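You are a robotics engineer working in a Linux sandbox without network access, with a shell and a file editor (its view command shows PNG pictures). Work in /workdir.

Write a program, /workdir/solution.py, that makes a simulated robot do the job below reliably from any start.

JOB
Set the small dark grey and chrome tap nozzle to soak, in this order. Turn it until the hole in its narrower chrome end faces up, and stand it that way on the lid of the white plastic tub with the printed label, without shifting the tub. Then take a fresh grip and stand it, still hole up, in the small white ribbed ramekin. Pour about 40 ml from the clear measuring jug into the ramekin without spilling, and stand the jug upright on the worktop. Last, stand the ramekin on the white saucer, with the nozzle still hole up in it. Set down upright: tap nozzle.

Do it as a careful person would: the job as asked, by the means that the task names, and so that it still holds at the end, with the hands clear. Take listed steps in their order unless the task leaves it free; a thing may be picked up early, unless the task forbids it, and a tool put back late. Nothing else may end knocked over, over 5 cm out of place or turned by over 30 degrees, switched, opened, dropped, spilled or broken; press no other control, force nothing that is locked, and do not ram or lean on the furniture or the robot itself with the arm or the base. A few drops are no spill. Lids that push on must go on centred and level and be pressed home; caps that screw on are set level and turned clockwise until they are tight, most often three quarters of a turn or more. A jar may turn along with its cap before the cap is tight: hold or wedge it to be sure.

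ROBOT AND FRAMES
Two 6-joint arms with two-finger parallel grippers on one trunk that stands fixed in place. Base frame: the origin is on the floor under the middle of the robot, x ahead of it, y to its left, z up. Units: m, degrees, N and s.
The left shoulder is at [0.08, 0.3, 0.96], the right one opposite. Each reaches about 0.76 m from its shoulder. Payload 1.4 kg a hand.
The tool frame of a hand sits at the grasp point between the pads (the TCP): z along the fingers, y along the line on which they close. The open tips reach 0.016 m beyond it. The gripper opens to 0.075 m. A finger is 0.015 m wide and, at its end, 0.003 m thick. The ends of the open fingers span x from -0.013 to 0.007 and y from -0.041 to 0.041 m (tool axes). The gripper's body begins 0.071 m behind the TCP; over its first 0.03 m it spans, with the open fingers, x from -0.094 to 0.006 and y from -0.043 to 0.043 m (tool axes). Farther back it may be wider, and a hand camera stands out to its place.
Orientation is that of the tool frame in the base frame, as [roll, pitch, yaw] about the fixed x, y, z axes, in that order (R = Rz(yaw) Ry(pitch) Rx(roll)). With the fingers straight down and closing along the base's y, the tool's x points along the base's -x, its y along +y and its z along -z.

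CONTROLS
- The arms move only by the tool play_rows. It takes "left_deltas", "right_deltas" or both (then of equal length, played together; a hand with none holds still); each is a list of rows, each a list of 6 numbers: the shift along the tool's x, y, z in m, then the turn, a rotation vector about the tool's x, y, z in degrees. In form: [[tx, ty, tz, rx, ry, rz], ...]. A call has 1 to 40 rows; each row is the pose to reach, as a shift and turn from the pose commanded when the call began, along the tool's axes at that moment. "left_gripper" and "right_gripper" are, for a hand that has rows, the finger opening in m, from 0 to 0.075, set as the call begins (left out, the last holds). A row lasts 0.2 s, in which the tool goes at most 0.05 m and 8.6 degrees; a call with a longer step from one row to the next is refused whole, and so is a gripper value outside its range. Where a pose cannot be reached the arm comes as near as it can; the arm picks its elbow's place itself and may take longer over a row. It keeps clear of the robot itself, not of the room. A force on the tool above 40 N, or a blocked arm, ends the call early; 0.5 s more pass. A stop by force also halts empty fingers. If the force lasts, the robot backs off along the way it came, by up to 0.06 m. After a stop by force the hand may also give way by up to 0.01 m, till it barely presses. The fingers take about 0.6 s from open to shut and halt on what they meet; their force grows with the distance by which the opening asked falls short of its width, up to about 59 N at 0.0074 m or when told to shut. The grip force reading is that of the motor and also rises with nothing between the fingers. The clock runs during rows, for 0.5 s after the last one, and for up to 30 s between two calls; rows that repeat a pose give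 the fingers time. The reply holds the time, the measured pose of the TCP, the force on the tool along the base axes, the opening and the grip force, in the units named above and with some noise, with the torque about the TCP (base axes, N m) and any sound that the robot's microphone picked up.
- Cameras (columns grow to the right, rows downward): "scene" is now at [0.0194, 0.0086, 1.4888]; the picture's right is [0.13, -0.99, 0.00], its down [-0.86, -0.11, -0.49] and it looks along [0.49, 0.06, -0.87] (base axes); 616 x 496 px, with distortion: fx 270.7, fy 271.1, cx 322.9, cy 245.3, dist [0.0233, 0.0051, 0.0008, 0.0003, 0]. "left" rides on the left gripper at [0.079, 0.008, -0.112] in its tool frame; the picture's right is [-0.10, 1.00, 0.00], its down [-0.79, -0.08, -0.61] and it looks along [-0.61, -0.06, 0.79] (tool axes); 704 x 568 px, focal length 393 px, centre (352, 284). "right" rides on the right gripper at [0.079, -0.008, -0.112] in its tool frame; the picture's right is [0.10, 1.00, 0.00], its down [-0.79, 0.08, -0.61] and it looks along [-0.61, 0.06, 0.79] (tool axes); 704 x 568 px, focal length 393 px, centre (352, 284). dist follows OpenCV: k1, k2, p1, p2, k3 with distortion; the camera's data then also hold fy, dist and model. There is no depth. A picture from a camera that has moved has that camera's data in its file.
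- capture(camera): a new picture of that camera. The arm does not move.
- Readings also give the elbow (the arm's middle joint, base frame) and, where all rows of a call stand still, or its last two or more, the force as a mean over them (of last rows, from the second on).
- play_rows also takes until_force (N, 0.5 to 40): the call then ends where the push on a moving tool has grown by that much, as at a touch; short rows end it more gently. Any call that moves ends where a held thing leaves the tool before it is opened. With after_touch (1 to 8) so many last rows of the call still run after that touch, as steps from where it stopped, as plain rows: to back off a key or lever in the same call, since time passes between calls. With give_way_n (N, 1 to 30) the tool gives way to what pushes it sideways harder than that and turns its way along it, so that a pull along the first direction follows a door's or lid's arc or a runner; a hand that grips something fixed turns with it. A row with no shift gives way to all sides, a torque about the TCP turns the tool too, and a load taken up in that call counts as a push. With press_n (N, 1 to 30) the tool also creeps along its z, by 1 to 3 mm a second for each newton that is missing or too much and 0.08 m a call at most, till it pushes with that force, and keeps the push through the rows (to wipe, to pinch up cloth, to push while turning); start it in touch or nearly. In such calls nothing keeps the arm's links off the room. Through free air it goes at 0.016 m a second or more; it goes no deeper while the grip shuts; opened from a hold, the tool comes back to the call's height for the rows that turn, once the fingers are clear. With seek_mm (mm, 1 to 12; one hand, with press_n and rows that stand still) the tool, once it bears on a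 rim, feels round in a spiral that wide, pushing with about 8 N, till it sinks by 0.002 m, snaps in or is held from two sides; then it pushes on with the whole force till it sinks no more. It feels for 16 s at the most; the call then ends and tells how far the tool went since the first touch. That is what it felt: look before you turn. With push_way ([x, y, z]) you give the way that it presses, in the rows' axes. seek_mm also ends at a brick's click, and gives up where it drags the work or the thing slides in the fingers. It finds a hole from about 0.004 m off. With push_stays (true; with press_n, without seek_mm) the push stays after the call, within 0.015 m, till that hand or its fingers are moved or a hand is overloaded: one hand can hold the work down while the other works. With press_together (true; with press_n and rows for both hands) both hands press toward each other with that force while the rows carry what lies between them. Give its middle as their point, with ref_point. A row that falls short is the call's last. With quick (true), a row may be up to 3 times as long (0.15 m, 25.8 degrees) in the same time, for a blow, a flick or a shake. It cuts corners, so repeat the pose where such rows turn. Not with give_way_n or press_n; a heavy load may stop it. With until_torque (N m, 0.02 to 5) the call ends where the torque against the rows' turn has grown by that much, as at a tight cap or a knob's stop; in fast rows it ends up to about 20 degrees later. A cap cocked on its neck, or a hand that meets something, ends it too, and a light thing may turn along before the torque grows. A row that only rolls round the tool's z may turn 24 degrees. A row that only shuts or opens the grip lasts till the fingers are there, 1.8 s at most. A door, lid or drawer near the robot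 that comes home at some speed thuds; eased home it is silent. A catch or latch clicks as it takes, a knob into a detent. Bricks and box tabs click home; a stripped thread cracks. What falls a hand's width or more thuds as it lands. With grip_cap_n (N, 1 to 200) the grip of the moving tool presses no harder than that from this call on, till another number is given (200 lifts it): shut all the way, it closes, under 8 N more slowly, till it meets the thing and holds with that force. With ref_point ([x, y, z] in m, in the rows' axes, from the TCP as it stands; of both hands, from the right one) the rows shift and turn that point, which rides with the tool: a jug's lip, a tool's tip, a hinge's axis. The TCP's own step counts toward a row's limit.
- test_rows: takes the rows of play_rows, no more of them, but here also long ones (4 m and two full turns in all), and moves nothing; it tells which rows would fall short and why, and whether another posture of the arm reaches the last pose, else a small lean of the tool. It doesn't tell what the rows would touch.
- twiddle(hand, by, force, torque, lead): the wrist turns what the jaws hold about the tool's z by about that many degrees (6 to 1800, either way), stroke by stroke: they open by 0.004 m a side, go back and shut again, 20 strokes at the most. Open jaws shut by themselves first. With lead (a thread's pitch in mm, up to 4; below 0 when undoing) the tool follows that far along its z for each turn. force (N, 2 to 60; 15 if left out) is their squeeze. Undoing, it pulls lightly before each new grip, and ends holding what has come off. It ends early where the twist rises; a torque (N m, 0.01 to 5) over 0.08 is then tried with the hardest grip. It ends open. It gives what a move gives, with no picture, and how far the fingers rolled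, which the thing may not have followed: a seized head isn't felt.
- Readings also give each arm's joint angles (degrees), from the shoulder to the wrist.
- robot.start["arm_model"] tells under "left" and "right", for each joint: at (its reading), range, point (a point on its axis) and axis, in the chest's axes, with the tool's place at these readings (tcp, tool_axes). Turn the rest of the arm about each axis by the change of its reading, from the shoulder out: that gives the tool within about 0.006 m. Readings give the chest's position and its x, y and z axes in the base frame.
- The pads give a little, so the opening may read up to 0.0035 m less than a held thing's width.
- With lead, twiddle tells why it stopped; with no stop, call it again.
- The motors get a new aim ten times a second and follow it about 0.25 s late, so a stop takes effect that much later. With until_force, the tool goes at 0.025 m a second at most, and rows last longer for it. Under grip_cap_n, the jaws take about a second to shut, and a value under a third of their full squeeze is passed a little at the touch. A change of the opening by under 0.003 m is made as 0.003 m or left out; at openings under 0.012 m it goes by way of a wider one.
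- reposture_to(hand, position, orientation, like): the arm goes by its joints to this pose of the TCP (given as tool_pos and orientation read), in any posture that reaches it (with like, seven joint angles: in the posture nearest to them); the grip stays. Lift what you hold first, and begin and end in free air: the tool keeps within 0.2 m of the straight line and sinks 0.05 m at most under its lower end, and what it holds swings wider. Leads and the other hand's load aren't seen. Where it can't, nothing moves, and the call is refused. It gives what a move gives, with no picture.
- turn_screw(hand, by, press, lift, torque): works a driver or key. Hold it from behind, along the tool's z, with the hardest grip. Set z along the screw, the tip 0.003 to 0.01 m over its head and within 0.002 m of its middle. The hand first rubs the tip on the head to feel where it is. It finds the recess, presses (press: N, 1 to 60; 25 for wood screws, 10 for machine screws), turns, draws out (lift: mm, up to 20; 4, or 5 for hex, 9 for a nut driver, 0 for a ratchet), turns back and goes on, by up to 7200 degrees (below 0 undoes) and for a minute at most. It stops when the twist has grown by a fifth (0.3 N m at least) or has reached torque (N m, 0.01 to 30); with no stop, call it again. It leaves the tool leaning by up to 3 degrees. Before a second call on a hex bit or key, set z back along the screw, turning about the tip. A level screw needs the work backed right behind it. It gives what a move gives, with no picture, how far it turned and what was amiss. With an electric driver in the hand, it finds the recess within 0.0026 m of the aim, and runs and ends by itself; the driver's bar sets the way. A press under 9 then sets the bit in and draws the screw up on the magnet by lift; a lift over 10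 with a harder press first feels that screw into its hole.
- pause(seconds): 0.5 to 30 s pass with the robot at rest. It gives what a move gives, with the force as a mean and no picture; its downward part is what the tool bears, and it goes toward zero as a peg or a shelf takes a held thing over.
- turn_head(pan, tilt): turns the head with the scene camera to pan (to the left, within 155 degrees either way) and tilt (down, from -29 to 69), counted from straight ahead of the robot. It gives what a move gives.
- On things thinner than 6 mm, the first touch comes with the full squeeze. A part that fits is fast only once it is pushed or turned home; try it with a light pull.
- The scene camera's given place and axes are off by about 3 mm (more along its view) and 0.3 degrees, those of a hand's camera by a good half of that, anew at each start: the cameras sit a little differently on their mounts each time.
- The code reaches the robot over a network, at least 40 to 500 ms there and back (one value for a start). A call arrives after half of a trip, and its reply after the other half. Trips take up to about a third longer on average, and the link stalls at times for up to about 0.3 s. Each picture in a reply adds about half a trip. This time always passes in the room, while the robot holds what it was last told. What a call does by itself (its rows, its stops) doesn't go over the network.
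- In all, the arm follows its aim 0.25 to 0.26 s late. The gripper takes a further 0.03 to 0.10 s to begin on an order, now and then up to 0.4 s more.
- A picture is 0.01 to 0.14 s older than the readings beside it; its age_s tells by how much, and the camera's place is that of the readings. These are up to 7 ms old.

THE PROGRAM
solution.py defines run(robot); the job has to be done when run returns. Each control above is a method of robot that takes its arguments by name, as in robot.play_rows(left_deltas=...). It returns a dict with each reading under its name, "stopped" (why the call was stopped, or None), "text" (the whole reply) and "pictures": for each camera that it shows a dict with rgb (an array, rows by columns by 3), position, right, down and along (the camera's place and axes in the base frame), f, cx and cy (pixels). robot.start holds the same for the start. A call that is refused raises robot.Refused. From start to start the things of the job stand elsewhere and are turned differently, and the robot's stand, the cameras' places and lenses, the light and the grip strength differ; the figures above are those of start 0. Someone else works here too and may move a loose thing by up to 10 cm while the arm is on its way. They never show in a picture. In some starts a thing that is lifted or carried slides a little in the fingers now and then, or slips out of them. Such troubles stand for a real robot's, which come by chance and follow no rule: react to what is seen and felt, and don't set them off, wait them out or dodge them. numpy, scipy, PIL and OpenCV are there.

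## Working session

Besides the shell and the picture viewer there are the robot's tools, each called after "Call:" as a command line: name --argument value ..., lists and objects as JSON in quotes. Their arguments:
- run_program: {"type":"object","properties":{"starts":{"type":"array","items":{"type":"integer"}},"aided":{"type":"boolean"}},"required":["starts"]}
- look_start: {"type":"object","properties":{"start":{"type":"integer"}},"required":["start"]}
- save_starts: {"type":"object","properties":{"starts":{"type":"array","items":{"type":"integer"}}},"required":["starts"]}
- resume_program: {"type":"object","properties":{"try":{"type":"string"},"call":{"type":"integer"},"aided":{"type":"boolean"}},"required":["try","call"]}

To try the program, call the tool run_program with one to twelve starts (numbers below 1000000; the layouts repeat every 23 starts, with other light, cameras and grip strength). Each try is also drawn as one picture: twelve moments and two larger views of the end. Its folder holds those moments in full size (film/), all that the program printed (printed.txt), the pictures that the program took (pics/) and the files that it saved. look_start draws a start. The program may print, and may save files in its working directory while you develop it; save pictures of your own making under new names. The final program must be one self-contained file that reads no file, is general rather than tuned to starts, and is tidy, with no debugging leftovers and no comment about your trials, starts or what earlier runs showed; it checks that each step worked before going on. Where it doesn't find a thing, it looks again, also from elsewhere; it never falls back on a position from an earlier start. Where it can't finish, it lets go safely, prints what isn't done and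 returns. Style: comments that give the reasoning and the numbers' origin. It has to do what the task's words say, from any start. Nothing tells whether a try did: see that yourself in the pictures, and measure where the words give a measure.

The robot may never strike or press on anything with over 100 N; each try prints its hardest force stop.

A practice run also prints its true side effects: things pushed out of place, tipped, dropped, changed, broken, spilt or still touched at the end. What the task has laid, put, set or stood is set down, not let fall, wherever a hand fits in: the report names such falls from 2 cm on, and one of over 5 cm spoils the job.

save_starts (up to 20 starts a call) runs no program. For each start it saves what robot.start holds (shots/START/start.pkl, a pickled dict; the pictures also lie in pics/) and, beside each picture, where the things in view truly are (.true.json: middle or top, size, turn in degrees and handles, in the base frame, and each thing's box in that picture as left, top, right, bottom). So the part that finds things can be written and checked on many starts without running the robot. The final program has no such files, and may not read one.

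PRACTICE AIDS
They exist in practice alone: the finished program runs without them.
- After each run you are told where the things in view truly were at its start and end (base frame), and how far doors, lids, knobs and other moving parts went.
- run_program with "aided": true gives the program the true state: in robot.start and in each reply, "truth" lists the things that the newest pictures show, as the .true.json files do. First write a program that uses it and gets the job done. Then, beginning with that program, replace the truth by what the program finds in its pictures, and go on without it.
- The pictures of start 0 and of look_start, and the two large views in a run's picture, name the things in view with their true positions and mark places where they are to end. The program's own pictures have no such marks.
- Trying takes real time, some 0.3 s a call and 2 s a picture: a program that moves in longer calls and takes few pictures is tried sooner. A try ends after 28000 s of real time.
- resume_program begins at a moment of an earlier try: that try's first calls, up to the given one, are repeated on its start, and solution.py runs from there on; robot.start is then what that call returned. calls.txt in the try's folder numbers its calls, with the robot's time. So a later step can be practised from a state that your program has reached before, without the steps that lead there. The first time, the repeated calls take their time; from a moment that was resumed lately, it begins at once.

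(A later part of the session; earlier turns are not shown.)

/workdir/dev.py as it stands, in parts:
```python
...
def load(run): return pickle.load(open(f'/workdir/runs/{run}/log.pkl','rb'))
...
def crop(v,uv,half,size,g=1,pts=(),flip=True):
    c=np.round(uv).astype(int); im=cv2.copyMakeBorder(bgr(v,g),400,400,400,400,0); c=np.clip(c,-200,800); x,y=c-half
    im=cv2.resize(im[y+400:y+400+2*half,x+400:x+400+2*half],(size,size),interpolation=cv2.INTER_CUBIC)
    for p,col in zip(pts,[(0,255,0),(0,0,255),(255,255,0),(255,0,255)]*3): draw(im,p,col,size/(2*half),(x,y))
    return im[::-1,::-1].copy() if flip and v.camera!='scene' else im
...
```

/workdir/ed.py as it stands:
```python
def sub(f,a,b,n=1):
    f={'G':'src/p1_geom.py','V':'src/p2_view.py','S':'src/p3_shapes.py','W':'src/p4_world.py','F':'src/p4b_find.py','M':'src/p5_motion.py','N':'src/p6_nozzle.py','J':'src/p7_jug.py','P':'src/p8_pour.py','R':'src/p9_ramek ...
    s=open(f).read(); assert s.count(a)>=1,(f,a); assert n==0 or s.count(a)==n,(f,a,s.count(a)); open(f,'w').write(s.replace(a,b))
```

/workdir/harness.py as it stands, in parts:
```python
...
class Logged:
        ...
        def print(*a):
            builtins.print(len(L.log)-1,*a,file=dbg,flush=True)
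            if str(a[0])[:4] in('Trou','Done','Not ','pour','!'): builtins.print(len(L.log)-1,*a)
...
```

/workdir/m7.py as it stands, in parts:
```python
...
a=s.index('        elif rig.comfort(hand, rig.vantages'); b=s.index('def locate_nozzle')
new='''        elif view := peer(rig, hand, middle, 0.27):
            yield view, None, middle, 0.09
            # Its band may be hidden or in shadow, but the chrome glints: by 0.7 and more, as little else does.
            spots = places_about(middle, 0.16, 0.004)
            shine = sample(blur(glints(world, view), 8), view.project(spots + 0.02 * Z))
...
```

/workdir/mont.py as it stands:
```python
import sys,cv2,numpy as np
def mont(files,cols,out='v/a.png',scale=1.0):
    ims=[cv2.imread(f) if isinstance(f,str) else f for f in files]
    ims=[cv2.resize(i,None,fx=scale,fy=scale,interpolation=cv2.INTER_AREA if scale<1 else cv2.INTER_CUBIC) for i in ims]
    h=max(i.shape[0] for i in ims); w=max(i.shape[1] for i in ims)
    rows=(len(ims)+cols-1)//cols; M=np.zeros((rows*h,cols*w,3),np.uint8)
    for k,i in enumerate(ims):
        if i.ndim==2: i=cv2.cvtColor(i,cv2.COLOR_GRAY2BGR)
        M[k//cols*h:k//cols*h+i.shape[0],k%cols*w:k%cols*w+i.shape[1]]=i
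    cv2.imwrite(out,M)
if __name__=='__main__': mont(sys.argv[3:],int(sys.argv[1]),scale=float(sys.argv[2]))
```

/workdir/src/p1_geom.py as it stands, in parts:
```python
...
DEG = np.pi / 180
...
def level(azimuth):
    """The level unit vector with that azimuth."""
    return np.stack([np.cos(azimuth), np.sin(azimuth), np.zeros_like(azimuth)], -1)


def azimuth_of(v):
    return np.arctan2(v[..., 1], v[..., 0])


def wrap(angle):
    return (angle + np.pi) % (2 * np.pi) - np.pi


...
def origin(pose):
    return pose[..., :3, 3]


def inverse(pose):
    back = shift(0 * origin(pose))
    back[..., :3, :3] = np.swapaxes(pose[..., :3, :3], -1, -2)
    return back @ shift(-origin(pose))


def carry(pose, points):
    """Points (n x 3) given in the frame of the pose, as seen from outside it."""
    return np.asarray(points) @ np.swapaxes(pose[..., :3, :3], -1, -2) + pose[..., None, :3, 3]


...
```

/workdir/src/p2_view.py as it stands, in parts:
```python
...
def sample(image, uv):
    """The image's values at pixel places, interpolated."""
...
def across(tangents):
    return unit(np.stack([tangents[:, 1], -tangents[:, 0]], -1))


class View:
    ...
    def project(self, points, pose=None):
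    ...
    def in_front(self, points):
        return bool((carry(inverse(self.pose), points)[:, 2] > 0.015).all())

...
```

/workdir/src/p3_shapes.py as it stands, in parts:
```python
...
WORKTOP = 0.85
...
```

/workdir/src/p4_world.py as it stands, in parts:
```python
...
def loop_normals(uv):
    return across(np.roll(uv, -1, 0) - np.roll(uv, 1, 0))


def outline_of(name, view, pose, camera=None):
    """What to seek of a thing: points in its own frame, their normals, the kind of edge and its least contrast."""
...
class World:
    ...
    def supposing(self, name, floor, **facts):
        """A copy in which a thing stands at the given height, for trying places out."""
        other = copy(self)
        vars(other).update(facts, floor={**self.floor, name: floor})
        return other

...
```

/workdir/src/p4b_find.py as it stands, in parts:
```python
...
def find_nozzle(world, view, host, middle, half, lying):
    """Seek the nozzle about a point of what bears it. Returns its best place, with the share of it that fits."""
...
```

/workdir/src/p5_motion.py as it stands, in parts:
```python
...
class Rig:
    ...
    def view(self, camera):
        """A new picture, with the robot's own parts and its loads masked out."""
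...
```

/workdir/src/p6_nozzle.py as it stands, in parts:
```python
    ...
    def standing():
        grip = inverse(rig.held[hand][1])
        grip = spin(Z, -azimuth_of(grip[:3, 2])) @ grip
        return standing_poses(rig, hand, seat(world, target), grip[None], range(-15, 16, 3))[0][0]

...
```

```bash
cd /workdir && cat src/p7_jug.py src/p8_pour.py src/p9_ramekin.py; cat harness.py
```

```text
# ---------------------------------------------------------------- the jug

HANDLE_GAP, WALL_GAP = 0.03, 0.022
# The jaws take the handle's bar from the side, one finger passing between it and the jug. This is the
# deepest grip that leaves about a centimetre between that finger's slanting back and the handle's
# bridge, between the palm and the rim, and between the camera and the worktop.
HANDLE_GRIP = shift([0.094, 0, 0.068]) @ pointing(-90 * DEG, 67 * DEG) @ shift(-0.001 * Z)
CARRIED = 0.03  # low enough to land upright after a slip, high enough not to drag after a slide
LIP_HEIGHT = WORKTOP + 0.072  # 2.6 cm above the ramekin's rim, and just above the nozzle
DRY_TILT = 48 * DEG  # up to this tilt the jug keeps half a litre


def wall_grip(radius, top, around, way, pitch, depth=0.02):
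    """A pinch on the wall of a round vessel, in its frame; `way` is 1 or -1 for the way that the hand faces."""
    # A finger is a wedge of 48 degrees. It bears 2 mm behind the middle of where it crosses the rim,
    # and that point is put on the wall.
    ahead = depth * (np.tan(pitch) - np.tan(48 * DEG - pitch)) / 2 + 0.002
    tip = np.stack(np.broadcast_arrays(radius, way * ahead, top - depth), -1)
    return spin(Z, around) @ shift(tip) @ pointing(way * np.pi / 2, pitch) @ shift(-0.016 * Z)


def landing(world, heading):
    """Where the stream is to enter the ramekin: it runs along the gap beside the nozzle, where that is wider."""
    middle, nozzle = world.where("ramekin"), world.where("nozzle")
    aside = level(heading + np.pi / 2)
    off = ((nozzle - middle) * aside).sum(-1, keepdims=True)
    return middle + aside * (off - np.where(off > -0.002, 1, -1) * (RAMEKIN_INSIDE + 0.009)) / 2


def pouring(spot, heading, tilt):
    """The jug's poses for pouring onto a spot, toward an azimuth. It tilts about its lip, as low as its foot allows."""
    heading, tilt = np.broadcast_arrays(heading, tilt)
    # The stream lands 0 to 1 cm ahead of the lip. While nothing can run, the jug keeps farther off.
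    back = 0.01 + 0.07 * np.clip(1 - tilt / DRY_TILT, 0, 1)
    lip = spot + (LIP_HEIGHT - WORKTOP) * Z - back[..., None] * level(heading)
    poses = shift(lip) @ spin(Z, heading + np.pi) @ spin(Y, -tilt) @ shift(-LIP)
    foot = origin(poses @ shift(-JUG_FOOT * X))[..., 2]
    return raised_by(np.maximum(WORKTOP + CARRIED - foot, 0), poses)


def sight_jug(rig, hand, aside=0.0):
    """Find the jug's rim from above: where it was last, or else wherever the arm could take it.

    Returns its place, and whether its spout showed well.
    """
    world = rig.world

    def best_fit(middle, distance, half):
        view = rig.look(hand, middle + JUG_HEIGHT * Z, distance, 15 * DEG, azimuth_of(middle - arm_base(hand)) + aside)
        world.see(view)
        return view, *find_jug(world, view, middle, half)

    def guesses():
        if "jug" in world.floor:
            yield world.where("jug")
        for y in (-0.05, -0.25, 0.15):  # from far off the rim is too faint to be sure of
            _, place, rim, _ = best_fit(arm_base(hand) * [1, 1, 0] + [0.42, y, WORKTOP], 0.32, 0.16)
            if DEBUG: print('  jug?', place, rim)
            if rim > 0.45:
                yield np.append(place[:2], WORKTOP)

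    for guess in guesses():
        view, place, rim, spout = best_fit(guess, 0.22, MOVED)
        if DEBUG: print('  jug', place, rim, spout, SHOW('jug'))
        if rim > FOUND:
            off = place - world.x[world.slot["jug"]]
            if np.linalg.norm(off[:2]) > 0.005 or abs(wrap(off[2])) > 6 * DEG:
                world.put("jug", place)
            world.see(view, "jug")
            return place, spout > 0.5
    raise Trouble("can't find the jug")


def locate_jug(rig, hand):
    """Find how the jug stands and is turned. Its spout is faint, so two views have to agree."""
    earlier = []
    for aside in np.array([-15, 25, -45, 5, 50, -30]) * DEG:
        place, clear = sight_jug(rig, hand, aside)
        if clear:
            if any(np.linalg.norm((place - p)[:2]) < 0.02 and abs(wrap(place - p)[2]) < 6 * DEG for p in earlier):
                return
            earlier.append(place)
    raise Trouble("can't make out the jug's spout")


def handle_comfort(rig, hand, poses):
    """How well the hand can take the jug by its handle and lift it, in each of these poses."""
    tools = poses @ HANDLE_GRIP
    ways = np.stack([tools, drawn_back(0.05, tools), raised_by(CARRIED, tools)], -3)
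    return rig.comfort(hand, ways, HANDLE_GAP, 0.015, ["jug"]).min(-1)


def plan_turn(rig, hand):
    """A pinch on the jug's rim and a turn that brings the handle to the hand, or as near as one stroke can."""
    world = rig.world
    jug = world.pose("jug")
    turns = np.arange(-180, 181, 5) * DEG
    value = np.minimum(handle_comfort(rig, hand, jug @ spin(Z, turns)), 1.0)
    side = azimuth_of(origin(jug) - arm_base(hand)) + 100 * DEG  # the middle of the turns that suit the arm
    left = np.abs(wrap(azimuth_of(jug[:3, 0]) + turns - side))
    around, way, pitch = grid(np.arange(-140, 141, 10) * DEG, [-1, 1], np.array([24, 40]) * DEG)
    grips = wall_grip(JUG_RADIUS - 0.002, JUG_HEIGHT, around, way, pitch)
    tools = (jug @ spin(Z, turns)) @ grips[:, None]
    able = rig.comfort(hand, raised_by([0.0, 0.03], tools[..., None, :, :]), WALL_GAP, 0.02, ["jug"]).min(-1)
    handle = carry(raised_by(0.01, jug @ spin(Z, turns)), HANDLE)
    able = np.minimum(able, world.room(handle, 0.01, ["jug"]) / 0.01)
    middle = len(turns) // 2
    for half in (able[:, middle:], able[:, middle::-1]):  # a stroke is as good as its worst part
        half[:] = np.minimum.accumulate(half, 1)
    score = np.minimum(able, 0.6) + 0.5 * np.clip(value, 0, 1) - 0.3 * left - 0.05 * np.abs(turns) - 0.5 * pitch[:, None]
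    score[(able < 0.25) | (np.abs(around) < 40 * DEG)[:, None]] = -np.inf  # the handle is in the way there
    k, n = np.unravel_index(np.argmax(score), score.shape)
    if DEBUG: print('turn', around[k] / DEG, way[k], pitch[k] / DEG, turns[n] / DEG, able[k, n], value[n], left[n] / DEG)
    if not np.isfinite(score[k, n]) or n == middle:
        raise Trouble("the jug's handle can't be turned toward the hand")
    return grips[k], turns[n]


def turn_jug(rig, hand):
    """Pinch the jug's rim, lift it a little and turn it on the spot."""
    world = rig.world
    grip, angle = plan_turn(rig, hand)
    reach_for(rig, hand, "jug", grip, WALL_GAP, raised_by)
    start = world.pose("jug")
    rig.take(hand, "jug", (0.0015, 0.008), 200)
    rig.lift(hand, 0.015)
    rig.follow(hand, raised_by(0.015, start @ spin(Z, np.linspace(0, angle, 24)) @ grip))
    rig.set_down(hand, start @ spin(Z, angle), WORKTOP)


def take_jug(rig, hand):
    world = rig.world
    for _ in range(5):
        locate_jug(rig, hand)
        if handle_comfort(rig, hand, world.pose("jug")) > 0.6:
            reach_for(rig, hand, "jug", HANDLE_GRIP, HANDLE_GAP, drawn_back)
            rig.take(hand, "jug", (0.005, 0.013), 200)
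            return
        turn_jug(rig, hand)
    raise Trouble("the jug's handle stays out of reach")
# ---------------------------------------------------------------- pouring

AMOUNT, ENOUGH = 40, 35  # ml; to less than the second, more is added


def plan_watch(rig, hand, pourer, heading):
    """A pose in which a hand's camera sees into the ramekin from across the jug, clear of the pour. Also its cost."""
    world = rig.world
    target = world.where("ramekin") + 0.035 * Z
    poses, cost = rig.vantages(hand, target, 0.24, 20 * DEG, heading + np.pi - 20 * DEG)
    sight = origin(poses @ world.mounts[hand]) - target
    parts = np.linspace(0.2, 1, 12)
    clear = world.room(target + parts[:, None] * sight[:, None], 0.05 * (1 - parts), ["ramekin", "nozzle", "worktop"])
    comfort = np.minimum(rig.comfort(hand, poses, OPEN, 0.06), clear / 0.01)
    able = (comfort > 0.3) & (angle_between(sight, Z) < 57 * DEG)  # from lower down the near rim hides the floor
    poses, cost, comfort = poses[able], cost[able], comfort[able]
    body = rig.body(hand, world.readings_for(hand, poses)[0], OPEN)
    for jug in pouring(landing(world, heading), heading, np.array([0, 45, 70, 85]) * DEG):
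        q = world.readings_for(pourer, jug @ HANDLE_GRIP)[0]
        comfort = np.minimum(comfort, apart(body, rig.body(pourer, q, 0.01, ("jug", inverse(HANDLE_GRIP)))) / 0.06)
    if not (comfort > 0.3).any():
        return None, np.inf
    cost = np.where(comfort > 0.3, cost + 10 * np.maximum(0.6 - comfort, 0), np.inf)
    return poses[cost.argmin()], cost.min()


def plan_pour(rig, hand, eye):
    """The azimuth to pour toward, and the pose in which the other hand is to watch."""
    world, (_, hold) = rig.world, rig.held[hand]
    headings = np.arange(-180, 180, 6) * DEG
    jugs = pouring(landing(world, headings[:, None]), headings[:, None], np.arange(0, 91, 10) * DEG)
    comfort = rig.comfort(hand, jugs @ inverse(hold), 0.01, 0.015, load=("jug", hold)).min(-1)
    natural = azimuth_of(world.where("ramekin") - arm_base(hand)) + azimuth_of(inverse(hold)[:3, 2])
    merit = comfort - 0.2 * np.abs(wrap(headings - natural))
    best = -np.inf, None, None
    for k in np.argsort(-merit):
        if comfort[k] > 0.1 and merit[k] - 0.16 > best[0]:  # the best of views costs 0.4
            pose, cost = plan_watch(rig, eye, hand, headings[k])
            if merit[k] - 0.4 * cost > best[0]:
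                best = merit[k] - 0.4 * cost, headings[k], pose
    if best[1] is None:
        raise Trouble("the jug can't reach the ramekin where the other hand could watch")
    return best[1:]


def inside_ramekin(world, view):
    """A mask of what shows through the ramekin's opening, less the nozzle."""
    shown = view.free & view.cover(carry(world.pose("ramekin"), circle(RAMEKIN_INSIDE, 0.046)), -1)
    for part in NOZZLE_PARTS:
        shown &= 1 - view.cover(carry(world.pose("nozzle"), part[::4]), 2)
    return shown


def stirred(world, view, earlier):
    """Whether the ramekin's floor has changed between two pictures, as it does with the first millilitre."""
    change = np.log((blur(view.grey, 1) + 5) / (blur(earlier.grey, 1) + 5))
    floor = inside_ramekin(world, view) & view.cover(carry(world.pose("ramekin"), circle(RAMEKIN_INSIDE, 0.012)))
    exposure = np.median(change[view.cover(carry(world.pose("ramekin"), BODIES["ramekin"][::4])) > floor])
    return np.sum(np.abs(change[floor > 0] - exposure) > 0.15) > 0.04 * floor.sum()  # grain alone reaches 0.02


def water_in(world, view, wet):
    """The water in the ramekin in ml. It is bluish, which makes a step in colour on the far inner wall."""
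    ramekin = world.where("ramekin")
    around = azimuth_of(ramekin - origin(view.pose)) + np.arange(-70, 71, 2) * DEG
    heights = np.arange(0.008, 0.04, 0.00025)  # from the floor up
    uv = view.project(ramekin + RAMEKIN_INSIDE * level(around) + heights[:, None, None] * Z)
    red, _, blue = np.moveaxis(sample(view.rgb, uv) + 5, -1, 0)
    shown = sample(inside_ramekin(world, view).astype(np.float32), uv) > 0.99
    window = np.repeat([1, -1], 16) / 16  # 4 mm below a height less 4 mm above it
    steps = sliding_window_view(np.log(blue / red), 32, 0) @ window
    valid = sliding_window_view(shown, 32, 0).all(-1)
    response = (steps * valid).sum(1) / np.maximum(valid.sum(1), 6)
    # The floor's edge makes a step too, so the highest good one counts. A dry wall gives up to 0.014.
    least = max(0.02 if wet else 0.032, 0.7 * response.max())
    found = np.flatnonzero((response > least) & (response == maximum_filter1d(response, 17)))
    if DEBUG: view.debug = heights[response.argmax() + 16] * 1e3, response.max(), heights[found + 16] * 1e3
    # From height to amount by a line through amounts that were poured out and measured.
    return max(heights[found[-1] + 16] - 0.0118, 0) * 3840 if len(found) else 0.0


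def line_up(rig, hand, eye):
    """Bring the jug beside the ramekin, under the other hand's eye. Returns the azimuth to pour toward."""
    world = rig.world

    def still_there(view):
        if not spot(rig, view, "ramekin"):
            survey(rig, ["ramekin"])
            return False
        return np.linalg.norm(world.where("ramekin") - before) < 0.015

    for _ in range(4):
        before = world.where("ramekin")
        heading, vantage = plan_pour(rig, hand, eye)
        rig.travel(eye, vantage, gap=OPEN)
        if still_there(rig.view(eye)):
            rig.lift(hand, CARRIED)
            rig.ferry(hand, pouring(landing(world, heading), heading, 0.0))
            if still_there(rig.view(eye)):
                return heading
    raise Trouble("can't get the jug and the ramekin together")


def pour(rig, hand, eye):
    """Tilt the jug step by step till the ramekin holds the amount."""
    world = rig.world
    heading = line_up(rig, hand, eye)
    place, target, tilt = world.where("ramekin"), landing(world, heading), DRY_TILT
    running = False

    def tool_at(tilts):
        return pouring(target, heading, tilts) @ inverse(rig.held[hand][1])

    def gauge(earlier=None):
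        """Take a picture; learn from it how much water has run, and whether the lip is still in its place."""
        nonlocal running
        if rig.gap(hand) < rig.taken[hand].width - 0.001:  # the bar's edges are rounded
            raise Trouble("the jug's handle has slid to the fingertips")
        view = rig.view(eye)
        if not world.see(view, "nozzle").get("ramekin") or np.linalg.norm(world.where("ramekin") - place) > 0.008:
            raise Trouble("lost sight of the ramekin")
        running = running or earlier is not None and stirred(world, view, earlier)
        reading = water_in(world, view, running or world.water > 0)
        world.water = reading if earlier is None else max(reading, world.water)  # ripples may spoil a reading
        # Only a clear slide counts, and only as a shift: a scatter in the tilt would upset the flow.
        rig.check_hold(hand, view, LIP, least=0.006, enough=0.45)
        return view

    try:
        rig.follow(hand, tool_at(np.linspace(0, tilt, 10)))
        rig.check_hold(hand, rig.view(eye))
        rig.settle(hand, tool_at(tilt))
        view = gauge()
        if DEBUG: print('   dry', view.debug, JUGERR(rig))
        # A degree of tilt lifts about 15 ml above the lip. That runs off as over a weir, at 0.05 ml/s
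        # times its amount to the power of 1.5. A halt takes about as long as from one picture to the
        # next, so the last rise is to come once more.
        fine = 0.5
        while world.water < ENOUGH and tilt < 85 * DEG:
            rise = flow = 0.0
            while world.water + rise < AMOUNT - 0.5 and tilt < 85 * DEG:
                before, time = world.water, rig.readings["time"]
                on_its_way = (flow / 0.05) ** (2 / 3)
                tilt += np.clip((AMOUNT + 4 - before - on_its_way) / 15, 0, fine if running or before else 1) * DEG
                rig.follow(hand, tool_at([tilt]), GENTLE)
                view = gauge(view)
                rise = np.clip(world.water - before, 0, 8)  # more is a level that has just begun to show
                flow = rise / (rig.readings["time"] - time)
                if DEBUG and running: print(f"   t{time:.1f} tilt {tilt / DEG:.1f} {world.water:.1f} ml flow {flow:.1f}", view.debug)
            rig.follow(hand, tool_at([tilt - 5 * DEG]))
            view, fine = gauge(), 0.15  # the old tilt alone will bring what the halt held back
            if DEBUG: print('   halt', world.water)
    finally:
        if hand in rig.held:
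            if DEBUG: print('   end', JUGERR(rig))
            rig.follow(hand, tool_at(np.linspace(angle_between(rig.load(hand)[:3, 2], Z), 0, 15)[1:]))


def fill_ramekin(rig):
    """Pour the amount into the ramekin, and stand the jug where it was."""
    world, hand, eye = rig.world, "left", "right"
    if world.water < ENOUGH:
        keep_nozzle_up(rig)
        rig.park(eye)
        take_jug(rig, hand)
        pour(rig, hand, eye)
        put_back(rig, hand)
    rig.park(eye)
    sight_jug(rig, hand)  # only an upright jug shows its rim as a level ring
    rig.park(hand)
    if DEBUG: print('poured', world.water, SHOW('jug'))
    if world.water < ENOUGH:
        raise Trouble(f"the ramekin holds only {world.water:.0f} ml")
# ---------------------------------------------------------------- the ramekin

OVER_SAUCER = 0.034  # clears the saucer's rim by 1.4 cm


def plan_ramekin(rig, hand, way):
    """A pinch on the ramekin's wall (it is wider than the jaws open), and its pose on the saucer.

    Returns their merit, the grip, and that pose from the saucer's seat.
    """
    world = rig.world
    ramekin, middle = world.pose("ramekin"), seat(world, "saucer")
    around = np.arange(-180, 180, 3) * DEG
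    # A deep pinch holds best; it ends just above the water. A flat hand reaches farthest, but it has to
    # pinch higher up to keep its camera off the worktop.
    pitch = np.array([30, 40, 48, 54, 57, 57, 60]) * DEG
    depth = np.array([0.022, 0.022, 0.022, 0.022, 0.019, 0.015, 0.015])
    grips = wall_grip(0.042, 0.046, around, way, pitch[:, None], depth[:, None])

    def comfort(poses, ignore, wanted):
        return rig.comfort(hand, poses, WALL_GAP, wanted, ["ramekin", *ignore])

    tools = ramekin @ grips
    take = np.minimum(comfort(raised_by([0, 0.045], tools[:, :, None]), ["nozzle"], 0.01).min(-1),
                      comfort(tools, [], 0.006) + 0.3)  # the nozzle leaves little room
    # The saucer may be at the very end of the arm's reach. Only then may the ramekin stay a little
    # short of its middle, where it rests on the edge of the well.
    short = np.array([0, 0.004, 0.008])
    places = shift(-short[:, None] * level(azimuth_of(middle - arm_base(hand)))) @ shift(-origin(ramekin)) @ ramekin
    tools = shift(middle) @ places @ grips[:, :, None]
    put = comfort(raised_by([0, 0.028], tools[..., None, :, :]), ["nozzle"], 0.01).min(-1)
    put = np.where(short > 0, np.minimum(put, 0.3 - 15 * short), put)
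    turns = wrap(around - around[:, None])
    both = np.minimum(take[:, :, None], put.max(-1)[:, None])
    merits = np.where(both > 0.1, both - 0.1 * np.abs(turns), -np.inf) + (25 * depth - 0.3 * pitch)[:, None, None]
    best = -np.inf, None, None
    for k in np.argsort(-merits.max((1, 2))):  # the way counts too: a low one is the safest
        a, b = np.unravel_index(merits[k].argmax(), turns.shape)
        if merits[k, a, b] > best[0]:
            place = places[put[k, b].argmax()] @ spin(Z, turns[a, b])
            path, cost = rig.route(hand, ("ramekin", inverse(grips[k, a])), raised_by(OVER_SAUCER, ramekin),
                                   shift(world.where("saucer") + OVER_SAUCER * Z) @ place, ["ramekin", "nozzle", "saucer"])
            if DEBUG: print(f"ramekin {hand} {way} p{pitch[k] / DEG:.0f} d{depth[k]} turn {turns[a, b] / DEG:.0f} take {take[k, a]:.2f} put {put[k, b].max():.2f} short {short[put[k, b].argmax()]} cost {cost:.0f} top {(path @ inverse(grips[k, a]))[:, 2, 3].max() - WORKTOP:.3f} merit {merits[k, a, b] - cost / 400:.2f}")
            best = max(best, (merits[k, a, b] - cost / 400, grips[k, a], place), key=lambda plan: plan[0])
    return best


def stand_ramekin(rig):
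    """Carry the ramekin to the saucer, with whichever hand has the better way."""
    world = rig.world
    visit(rig, "right", "saucer", 0.3, 35 * DEG)
    view = keep_nozzle_up(rig)
    if DEBUG: print('volume', water_in(world, view, True), view.debug)
    plans = [(*plan_ramekin(rig, hand, way), hand) for hand in SIDE for way in (-1, 1)]
    merit, grip, place, hand = max(plans, key=lambda plan: plan[0])
    if not np.isfinite(merit):
        raise Trouble("no grip on the ramekin reaches to the saucer")
    rig.park(OTHER[hand])
    if hand == "left":
        visit(rig, hand, "saucer", 0.3, 35 * DEG)
        visit(rig, hand, "ramekin")
    reach_for(rig, hand, "ramekin", grip, WALL_GAP, raised_by)
    rig.take(hand, "ramekin", (0.004, 0.013), 200)
    del world.floor["nozzle"]  # it rides along
    rig.lift(hand, OVER_SAUCER)
    rig.ferry(hand, shift(world.where("saucer") + OVER_SAUCER * Z) @ place, ["saucer"])
    if not in_place(rig, hand, "saucer", steps=0):  # the water stays low
        raise Trouble("the saucer is not where it was")
    rig.check_hold(hand, rig.view(hand), np.zeros(3), enough=SEEN)  # the well is only 2 mm wider than the foot
    rig.set_down(hand, shift(seat(world, "saucer")) @ place, seat(world, "saucer")[2])
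    if DEBUG: print('left', SHOW('ramekin', 'saucer', 'nozzle'))


def check_result(rig):
    """Look the finished job over with the hands clear."""
    world = rig.world
    rig.park("left")
    view = keep_nozzle_up(rig)
    if DEBUG: print('volume', water_in(world, view, True), view.debug, (world.where("ramekin") - world.where("saucer")) * 1e3)
    if np.linalg.norm(world.where("ramekin") - seat(world, "saucer")) > 0.02:
        stand_ramekin(rig)
        raise Trouble("the ramekin had to be stood on the saucer again")
    rig.park("right")


# ---------------------------------------------------------------- the job

STEPS = [
    ("find the things", prepare),
    ("stand the nozzle hole up on the tub's lid", lambda rig: stand_nozzle(rig, "tub")),
    ("stand the nozzle in the ramekin", lambda rig: stand_nozzle(rig, "ramekin")),
    ("pour 40 ml into the ramekin and stand the jug up", fill_ramekin),
    ("stand the ramekin on the saucer", stand_ramekin),
    ("check the result", check_result),
]
TRIES = 8


def let_go(rig):
    """After trouble, set down whatever is held and take the hands off things."""
    for hand in SIDE:
        for _ in range(3):
            try:
                if hand in rig.held:
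                    put_back(rig, hand)
                elif not rig.parked(hand):
                    rig.withdraw(hand)
                break
            except (Trouble, rig.robot.Refused) as trouble:
                print(f"Trouble in letting go: {trouble}.")


def run(robot):
    rig = Rig(robot)
    for number, (text, step) in enumerate(STEPS):
        for _ in range(TRIES):
            try:
                step(rig)
                break
            except (Trouble, robot.Refused) as trouble:
                print(f"Trouble ({text}): {trouble}.")
                let_go(rig)
        else:
            print("Not done: " + "; ".join(text for text, _ in STEPS[number:]) + ".")
            return
    print("Done.")
# ---- development harness (not part of the final program)
import pickle, traceback, builtins
np.set_printoptions(precision=4,suppress=True,linewidth=200)
DEBUG=True
class Logged:
    def __init__(s,robot): s.r=robot; s.start=robot.start; s.Refused=robot.Refused; s.log=[('start',{},s.strip(robot.start))]; s.last=dict(robot.start); s.notes=[]; s.rig=None
    def strip(s,r):
        r=dict(r); r.pop('text',None)
        if r.get('pictures'): r['pictures']={c:{k:v for k,v in p.items() if k!='rgb'} for c,p in r['pictures'].items()}
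        return r
    def __getattr__(s,name):
        def f(**kw):
            st=pickle.dumps({k:(v.__dict__ if k=='world' else {h:tuple(t) for h,t in v.items()} if k=='taken' else v) for k,v in s.rig.__dict__.items() if k not in('robot','readings','first_view')}) if s.rig else None
            r=getattr(s.r,name)(**kw); s.log.append((name,kw,{**s.strip(r),'state':st})); s.last.update(r); return r
        return f
    def tru(s,name,src=None):
        t=[x for x in (src or s.last).get('truth',[]) if x['name']==name and (name=='used saucer' or 'centre' in x)]
        return t[0] if t else None
    def show(s,*names):
        names=[{'nozzle':'tap nozzle','tub':'tub lid','jug':'measuring jug','bowl':'noodle bowl'}.get(n,n) for n in names]
        return ' '.join(f"{n.split()[-1]}:{t['centre']} y{t['yaw']:.0f} t{t['tilt']}" for n in names for t in [s.tru(n)] if t)
_init=Rig.__init__
def _new(self,robot): _init(self,robot); robot.rig=self
Rig.__init__=_new
def restored(L,run,call):
    log=pickle.load(open(f'/workdir/runs/{run}/log.pkl','rb'))[0]; rig=Rig.__new__(Rig); st=pickle.loads(log[call+1][2]['state'])
    rig.world=World.__new__(World); rig.world.water=0.; rig.world.__dict__.update(st.pop('world')); rig.__dict__.update(st); rig.robot=L; rig.readings={}; rig.taken={h:Taken(*t) for h,t in st.get('taken',{}).items()}
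    for _,_,r in log[:call+1]: rig.readings.update(r)
    if log[call+1][0]=='play_rows':
        for h in SIDE:
            if h+'_deltas' in log[call+1][1]:
                d=np.array(log[call+1][1][h+'_deltas'][-1]); rig.aim[h]=backward(h,forward(h,rig.aim[h])[0]@inverse(shift(d[:3])@turn(d[3:]*DEG)))[0]
    L.log[:]=log[:call+1]; L.last={**rig.readings,**L.last}; rig.readings.pop('state',None); L.rig=rig; return rig
def logged(job):
    def run(robot):
        global SHOW,print,LOG
        LOG=L=Logged(robot); SHOW=L.show; dbg=open('dbg.txt','w')
        def print(*a):
            builtins.print(len(L.log)-1,*a,file=dbg,flush=True)
            if str(a[0])[:4] in('Trou','Done','Not ','pour','!'): builtins.print(len(L.log)-1,*a)
        try: job(L)
        except Exception: traceback.print_exc(file=__import__('sys').stdout)
        finally: pickle.dump((L.log,L.notes),open('log.pkl','wb'))
    return run
def JUGERR(rig):
    E=rig.load('left'); t=LOG.tru('measuring jug'); r=LOG.tru('ramekin'); c=origin(E@shift([.0145,0,.0725]))
    if not t or not r: return ''
    return f"jug true-est {((t['centre']-c-(r['centre']-rig.world.where('ramekin'))*[1,1,0])*1e3).round(0)} tilt {t['tilt']} est {angle_between(E[:3,2],Z)/DEG:.1f}"
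def steps(rig,a,b):
    for text,step in STEPS[a:b]:
        for _ in range(3):
            try: step(rig); print('!',text,'ok'); break
            except Trouble as t: print('Trouble',t); let_go(rig)
        else: return
def drop(L,rig,h,gap=.05,away=None):
    L.play_rows(**{h+'_deltas':[[0]*6]*3,h+'_gripper':gap})
    if away: held=rig.held.pop(h); rig.withdraw(h,away); rig.held[h]=held
    try: rig.grip(h,0.0)
    except Trouble as t: print('!',t,SHOW('nozzle','jug','ramekin'))
    let_go(rig)
```

```bash
cd /workdir && cat dev.py | head -60; cat t92.py; cat t91.py
```

```text
import glob,pickle,json,sys,time
for f in sorted(glob.glob('/workdir/src/p*.py')): exec(compile(open(f).read(),f,'exec'))
from mont import mont
np.set_printoptions(precision=4,suppress=True,linewidth=170)
def draw(im,uv,col=(0,255,0),s=1,off=(0,0),r=1):
    for u,v in np.reshape(uv,(-1,2))-off:
        if abs(u)<5000 and abs(v)<5000: cv2.circle(im,(int(round((u+.5)*s-.5)),int(round((v+.5)*s-.5))),r,col,-1)
def bgr(v,g=1): return (255*(v.rgb[...,::-1]/255.)**g).astype(np.uint8).copy()
def load(run): return pickle.load(open(f'/workdir/runs/{run}/log.pkl','rb'))
def tru(r,name):
    t=[x for x in r['truth'] if x['name']==name and (name=='used saucer' or 'centre' in x)]
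    return t[0] if t else None
def crop(v,uv,half,size,g=1,pts=(),flip=True):
    c=np.round(uv).astype(int); im=cv2.copyMakeBorder(bgr(v,g),400,400,400,400,0); c=np.clip(c,-200,800); x,y=c-half
    im=cv2.resize(im[y+400:y+400+2*half,x+400:x+400+2*half],(size,size),interpolation=cv2.INTER_CUBIC)
    for p,col in zip(pts,[(0,255,0),(0,0,255),(255,255,0),(255,0,255)]*3): draw(im,p,col,size/(2*half),(x,y))
    return im[::-1,::-1].copy() if flip and v.camera!='scene' else im
NAMES={'bowl':'noodle bowl','tub':'tub lid','ramekin':'ramekin','saucer':'used saucer','jug':'measuring jug','nozzle':'tap nozzle'}
def tpos(r,n):
    t=tru(r,NAMES[n]) or (tru(r,'saucer') if n=='saucer' else None)
    return None if t is None else np.array(t.get('centre') or t['top'])
def readq(r,h): return np.array(r[h+'_joint angles'])[JOINTS]*DEG
def mkworld(r):
    return World({h:inverse(forward(h,readq(r,h))[0])@View(h,r['pictures'][h]).given for h in SIDE})
def mkview(W,r,mask=True):
    h=list(r['pictures'])[0]; v=View(h,r['pictures'][h])
    if h!='scene':
        v.q=readq(r,h); v.gap=r[h+'_finger_gap']
        if mask:
            for p in hand_parts(v.gap): v.free&=1-v.cover(p,5,W.mount(h))
    v.pose=W.camera(v,W.x)
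    return v
def shot(st): return pickle.load(open(f'/workdir/shots/{st}/start.pkl','rb'))
def shot_truth(st):
    T=json.load(open(glob.glob(f"/workdir/shots/{st}/**/*scene.true.json",recursive=True)[0])); return {'truth':T if isinstance(T,list) else T.get('things',T)}
def true_world(st):
    W=mkworld(shot(st)); T=shot_truth(st)
    for n in RINGS:
        p=tpos(T,n)
        if p is None: p=tpos(T,'nozzle')-[.005,-.002,0]
        W.put(n,p[:2])
    j=tru(T,'measuring jug'); yaw=j['yaw']*DEG; W.put('jug',np.r_[(np.array(j['centre'])-.0145*level(np.array(yaw)))[:2],yaw]); return W
def load2(run):
    """list of (control, args, merged reply with pictures)"""
    import os
    log,notes=pickle.load(open(f'/workdir/runs/{run}/log.pkl','rb')); fs=sorted((f for f in os.listdir(f'/workdir/runs/{run}/pics') if f.endswith('.png')),key=lambda f:int(f.split('_')[0]))
    by={c:[f for f in fs if f.endswith(c+'.png')] for c in('left','right','scene')}
    for _,_,r in log[::-1]:
        for c,p in (r.get('pictures') or {}).items(): p['file']=f'/workdir/runs/{run}/pics/'+by[c].pop() if by[c] else None
    for c,p in log[0][2]['pictures'].items(): p['file']=p['file'] or '/workdir/start0/pics/000_%s.png'%c
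    out=[];m={}
    for name,kw,r in log:
        m={**{k:v for k,v in m.items() if 'out of reach' not in k},**r,'pictures':r.get('pictures') or {}}; out.append((name,kw,m))
    return out,notes
def withpics(r):
    return {**r,'pictures':{c:{**p,'rgb':cv2.imread(p['file'])[...,::-1]} for c,p in r['pictures'].items()}}
def jugpose(t):
    return shift(t['centre'])@spin(Z,t['yaw']*DEG)@spin(Y,-t['tilt']*DEG)@shift([-.0145,0,-.0725])

class FakeRobot:
from dev import *
# cache worktop views
out=[]
for run,ids in [('029_start117',[64,67,73,76,96,99]),('023_start117',[82,91,94,85,97,100,109,112,127]),('031_start137',[80,98,113,101,104,116,125,128]),('032_start137',[83,89,92,110,116,119,107,125]),('033_start137',[83,86,104,107,101,110,113,122])]:
    L,_=load2(run)
    for i in ids:
        l=[l for l in open(f'runs/{run}/dbg.txt') if l.startswith(f'{i} nozzle None')][0]; mid=np.array(l.split('[')[1].split(']')[0].split(),float)
        rig,v=view_at(L,i); W=rig.world; W.see(v); t=tru(L[i][2],'tap nozzle'); t=np.array(t['centre']) if t else np.array([.49,-.151,.868]) if '137' in run else np.array([9,9,9.])
        out.append((f'{run[:3]}:{i}',W.__dict__,v.__dict__,mid,t))
pickle.dump(out,open('wt.pkl','wb'))
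from dev import *
import dev
ims=[]
for run,hi in [(d[5:],160) for d in sorted(glob.glob('runs/023_start117')+glob.glob('runs/031_start137')+glob.glob('runs/02[6-9]*'))]:
    try: L,_=load2(run)
    except Exception as e: print(run,e); continue
    for l in open(f'runs/{run}/dbg.txt'):
        w=l.split()
        if w[1:3]!=['nozzle','None'] or int(w[0])>hi: continue
        i=int(w[0])
        try: rig,v=view_at(L,i)
        except Exception as e: continue
        W=rig.world; W.see(v); t=tru(L[i][2],'tap nozzle')
        if not t or t['centre'][2]>.873: continue
        t=np.array(t['centre'])
        P=places_about(np.array([.5,0,.868]),(.16,.5),.004); P=P[(carry(inverse(v.pose),P)[:,2]>.05)&(np.linalg.norm(P-origin(v.pose),axis=1)<.38)]
        P=P[W.room(P[:,None],.012,['nozzle','worktop'])>0]
        b=glints(W,v); b=blur(b,.006/pixel_size(v,np.array([*origin(v.pose)[:2]+.05,.87]))); s=sample(b,v.project(P)); d=np.linalg.norm((P-t)[:,:2],axis=1)
        far=d>.05; k=np.argmax(s*far)
        print(run,i,'true',np.round((s*(d<.03)).max(),2),'vis',sample(v.free,v.project([t]))[0],'other',round(s[k],2),P[k].round(2)[:2],flush=True)
```

```bash
cd /workdir && cat > t93.py <<'E'
from dev import *
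D=pickle.load(open('wt.pkl','rb'))
def mk(c,d): o=c.__new__(c); o.__dict__.update(d); return o
ims=[]
for tag,w,v,mid,t in D:
    W=mk(World,w); v=mk(View,v)
    if t[0]>5 or not v.in_front(t[None]): continue
    uv=v.project(t[None])[0]
    if not sample(v.free,uv[None])[0]: continue
    im=crop(v,uv,70,280,.6); cv2.putText(im,f'{tag} {np.linalg.norm((t-mid)[:2])*1e3:.0f}',(3,14),0,.5,(0,255,255)); ims.append(im)
print(len(ims))
while len(ims)%6: ims.append(0*ims[0])
cv2.imwrite('v/a.png',np.vstack([np.hstack(ims[i:i+6]) for i in range(0,len(ims),6)]))
E
python3 t93.py
```

```text
25
```

View /workdir/v/a.png

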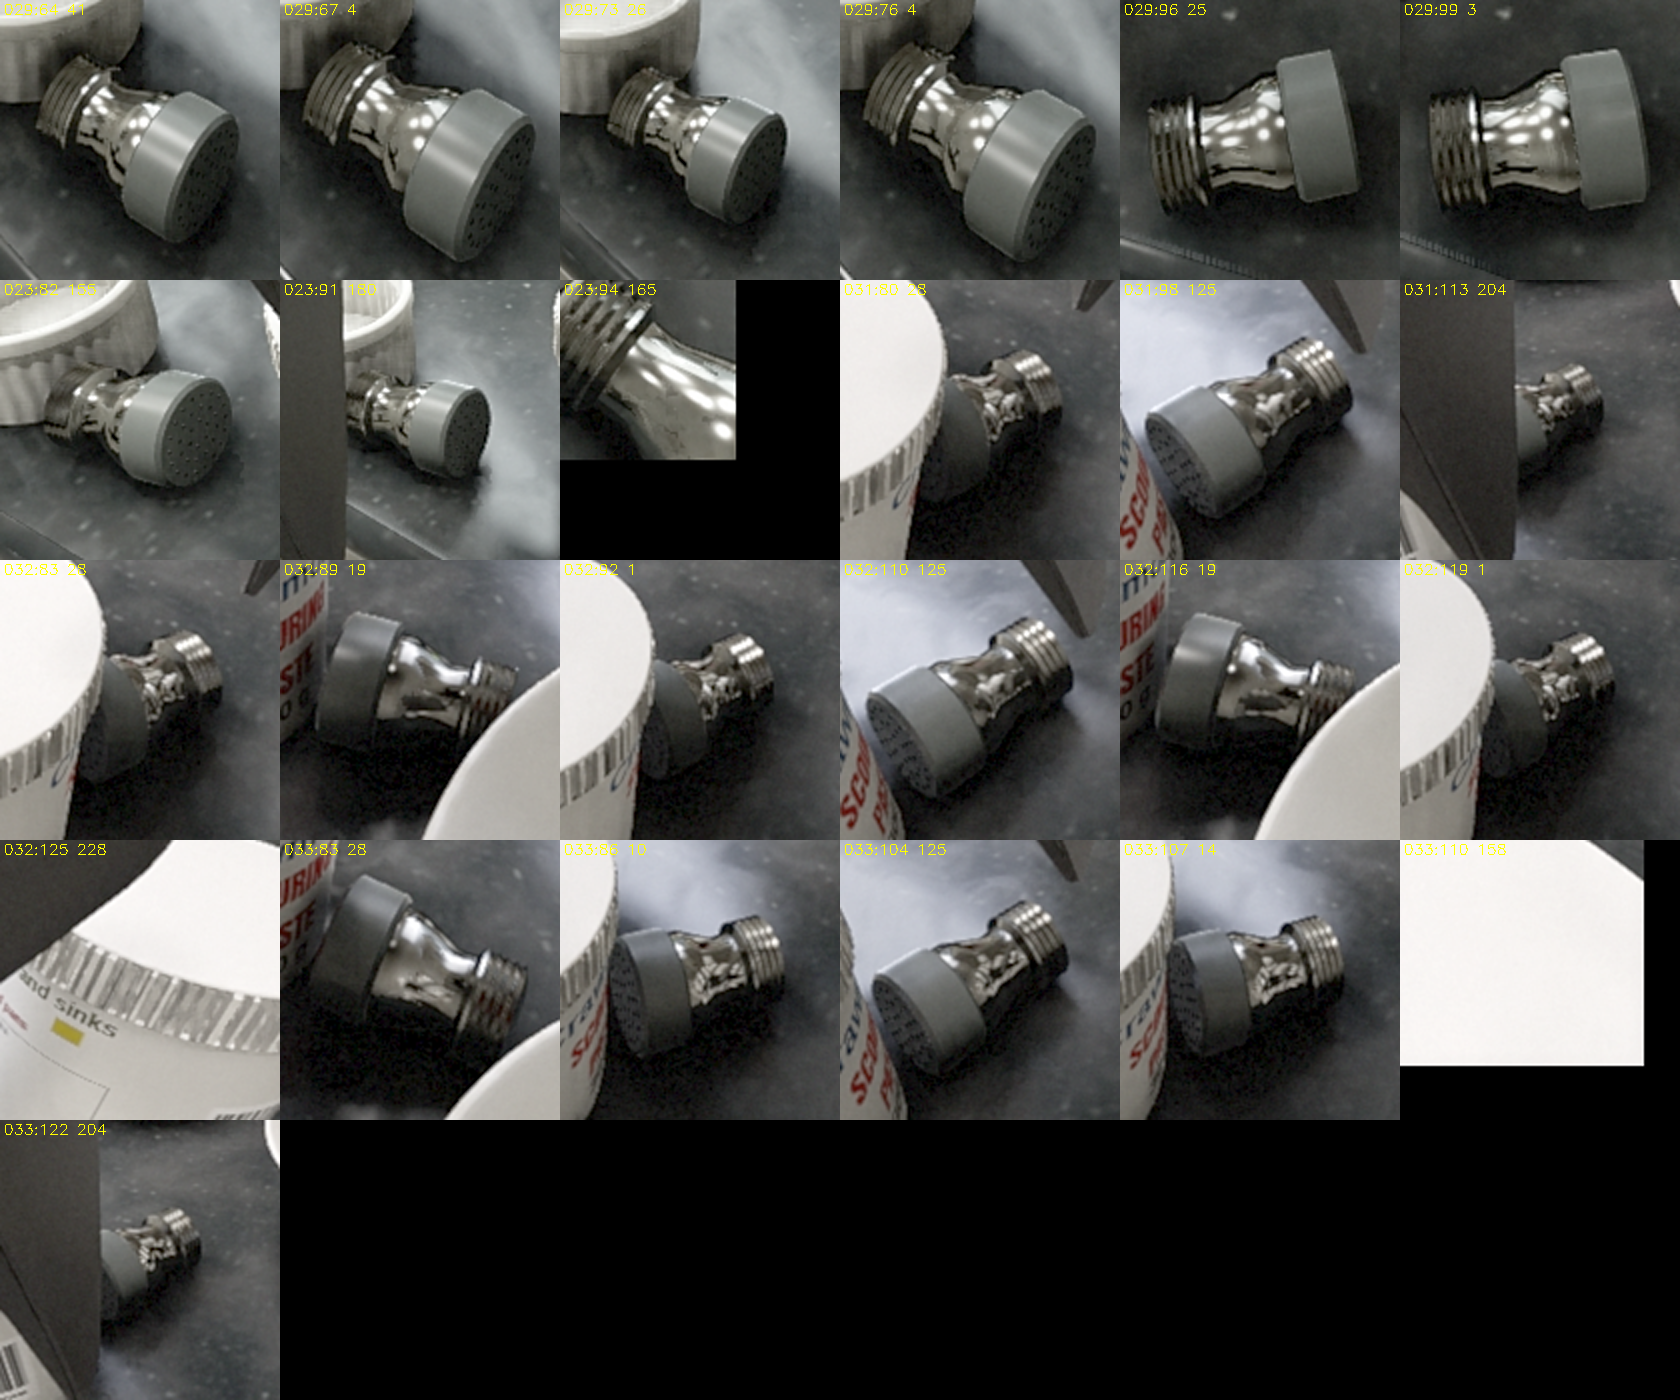

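```bash
cd /workdir && cp -r src bak/src7 && python3 - <<'E'
from ed import sub
sub('W','''    if name == "band":  # the side of it that faces the camera, as it shows against a dark ground
        eye = origin(inverse(pose) @ (view.pose if camera is None else camera))
        arc = level(azimuth_of(eye) + np.linspace(-1, 1, 18) * (np.pi / 2 - 0.02 / np.linalg.norm(eye)))
        rises = np.linspace(0.002, 0.0155, 6)[:, None] * Z
        loop = np.vstack([0.019 * arc[1:-1], 0.0205 * arc[-1] + rises,
                          0.0205 * arc[-2:0:-1] + 0.0165 * Z, 0.0205 * arc[0] + rises[::-1]])
        return loop, -loop_normals(view.project(carry(pose, loop), camera)), "light", 6.0
''','''    if name == "band":  # against the dark worktop the silhouette is faint, so the band's two edges are added
        eye = origin(inverse(pose) @ (view.pose if camera is None else camera))
        arc = level(azimuth_of(eye) + np.linspace(-1.2, 1.2, 16))
        edges = [0.019 * arc + 0.0005 * Z, 0.0195 * arc + 0.0165 * Z]
        normals = [across(np.gradient(view.project(carry(pose, edge), camera), axis=0)) for edge in edges]
        points, outward, _, _ = outline_of("nozzle", view, pose, camera)
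        return np.vstack([points, *edges]), np.vstack([outward, *normals]), "either", 6.0
''')
sub('F','''        chrome = np.linspace(0.026, 0.05, 5)[:, None] * Z
        return sample(busy, view.project(carry(poses, chrome))).mean(-1) if "band" in features else 1.0
''','''        if "band" not in features:
            return 1.0
        band, chrome = (sample(busy, view.project(carry(poses, np.array(z)[:, None] * Z))).mean(-1)
                        for z in ([0.004, 0.008], np.linspace(0.026, 0.05, 5)))
        return chrome - band / 2
''')
E
cat > t94.py <<'E'
from dev import *
import dev
D=pickle.load(open('wt.pkl','rb'))
def mk(c,d): o=c.__new__(c); o.__dict__.update(d); return o
ims=[]
for tag,w,v,mid,t in D:
    W=mk(World,w); v=mk(View,v)
    ang=1.70 if abs(t[0]-.434)<.005 else 2.0 if abs(t[0]-.422)<.005 else -.52
    pos=t[0]<5 and v.in_front(t[None]) and sample(v.free,v.project(t[None]))[0]
    m=np.append(t[:2]+[.02,-.01],WORKTOP) if pos else mid
    t0=time.time(); f,p=find_nozzle(W,v,None,m,.05 if pos else .09,True)
    e=(round(np.linalg.norm(p[:2]-t[:2])*1e3),round(wrap(p[2]-ang)/DEG)) if p is not None else None
    print(tag,'POS' if pos else 'neg',round(f,2),e,round(time.time()-t0,1),flush=True)
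    if p is not None and (pos or f>.4):
        W2=W.supposing('nozzle',WORKTOP,host=None,lying=True); P=W2.standing('nozzle',p); pts=outline_of('band',v,P)[0]
        im=crop(v,v.project(carry(P,[.029*Z]))[0],70,280,.6,[v.project(carry(P,pts))]); cv2.putText(im,f'{tag} {f:.2f} {e}',(3,14),0,.5,(0,255,255)); ims.append(im)
while len(ims)%7: ims.append(0*ims[0])
cv2.imwrite('v/a.png',np.vstack([np.hstack(ims[i:i+7]) for i in range(0,len(ims),7)]))
E
python3 t94.py
```

```text
029:64 POS 0.55 (3, -2) 1.9
029:67 POS 0.45 (19, 179) 1.4
029:73 POS 0.62 (2, -2) 1.4
029:76 POS 0.52 (3, -2) 1.6
029:96 POS 0.62 (3, 2) 1.2
029:99 POS 0.48 (3, 2) 1.3
023:82 POS 0.59 (2, -1) 1.3
023:91 POS 0.67 (6, 8) 1.4
023:94 POS 0.35 (21, 133) 1.7
023:85 neg 0.32 (116, 55) 3.0
023:97 neg 0.11 (260, -8) 2.6
023:100 neg 0.41 (291, 148) 2.9
023:109 neg 0.1 (324, -77) 2.4
023:112 neg 0.45 (226, -81) 2.7
023:127 neg 0.4 (299, -25) 3.2
031:80 POS 0.28 (25, 21) 0.9
031:98 POS 0.58 (1, 2) 0.9
031:113 POS 0.32 (17, 49) 1.0
031:101 neg 0.25 (265, 158) 2.3
031:104 neg 0.25 (139, 81) 2.4
031:116 neg 0.46 (251, 173) 2.3
031:125 neg 0.12 (220, -149) 2.3
031:128 neg 0.47 (333, -84) 2.4
032:83 POS 0.3 (11, 50) 0.9
032:89 POS 0.58 (1, -2) 0.9
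032:92 POS 0.32 (1, -1) 0.9
032:110 POS 0.52 (1, 2) 0.9
032:116 POS 0.73 (1, -2) 0.9
032:119 POS 0.33 (13, 51) 0.9
032:107 neg 0.41 (129, -158) 2.5
032:125 POS 0.0 None 0.7
033:83 POS 0.47 (26, -23) 1.0
033:86 POS 0.5 (1, 2) 0.9
033:104 POS 0.55 (1, 3) 0.9
033:107 POS 0.43 (6, -19) 0.9
033:101 neg 0.44 (134, -114) 2.6
033:110 POS 0.0 None 1.0
033:113 neg 0.26 (146, -77) 2.6
033:122 POS 0.37 (15, 40) 1.3
```

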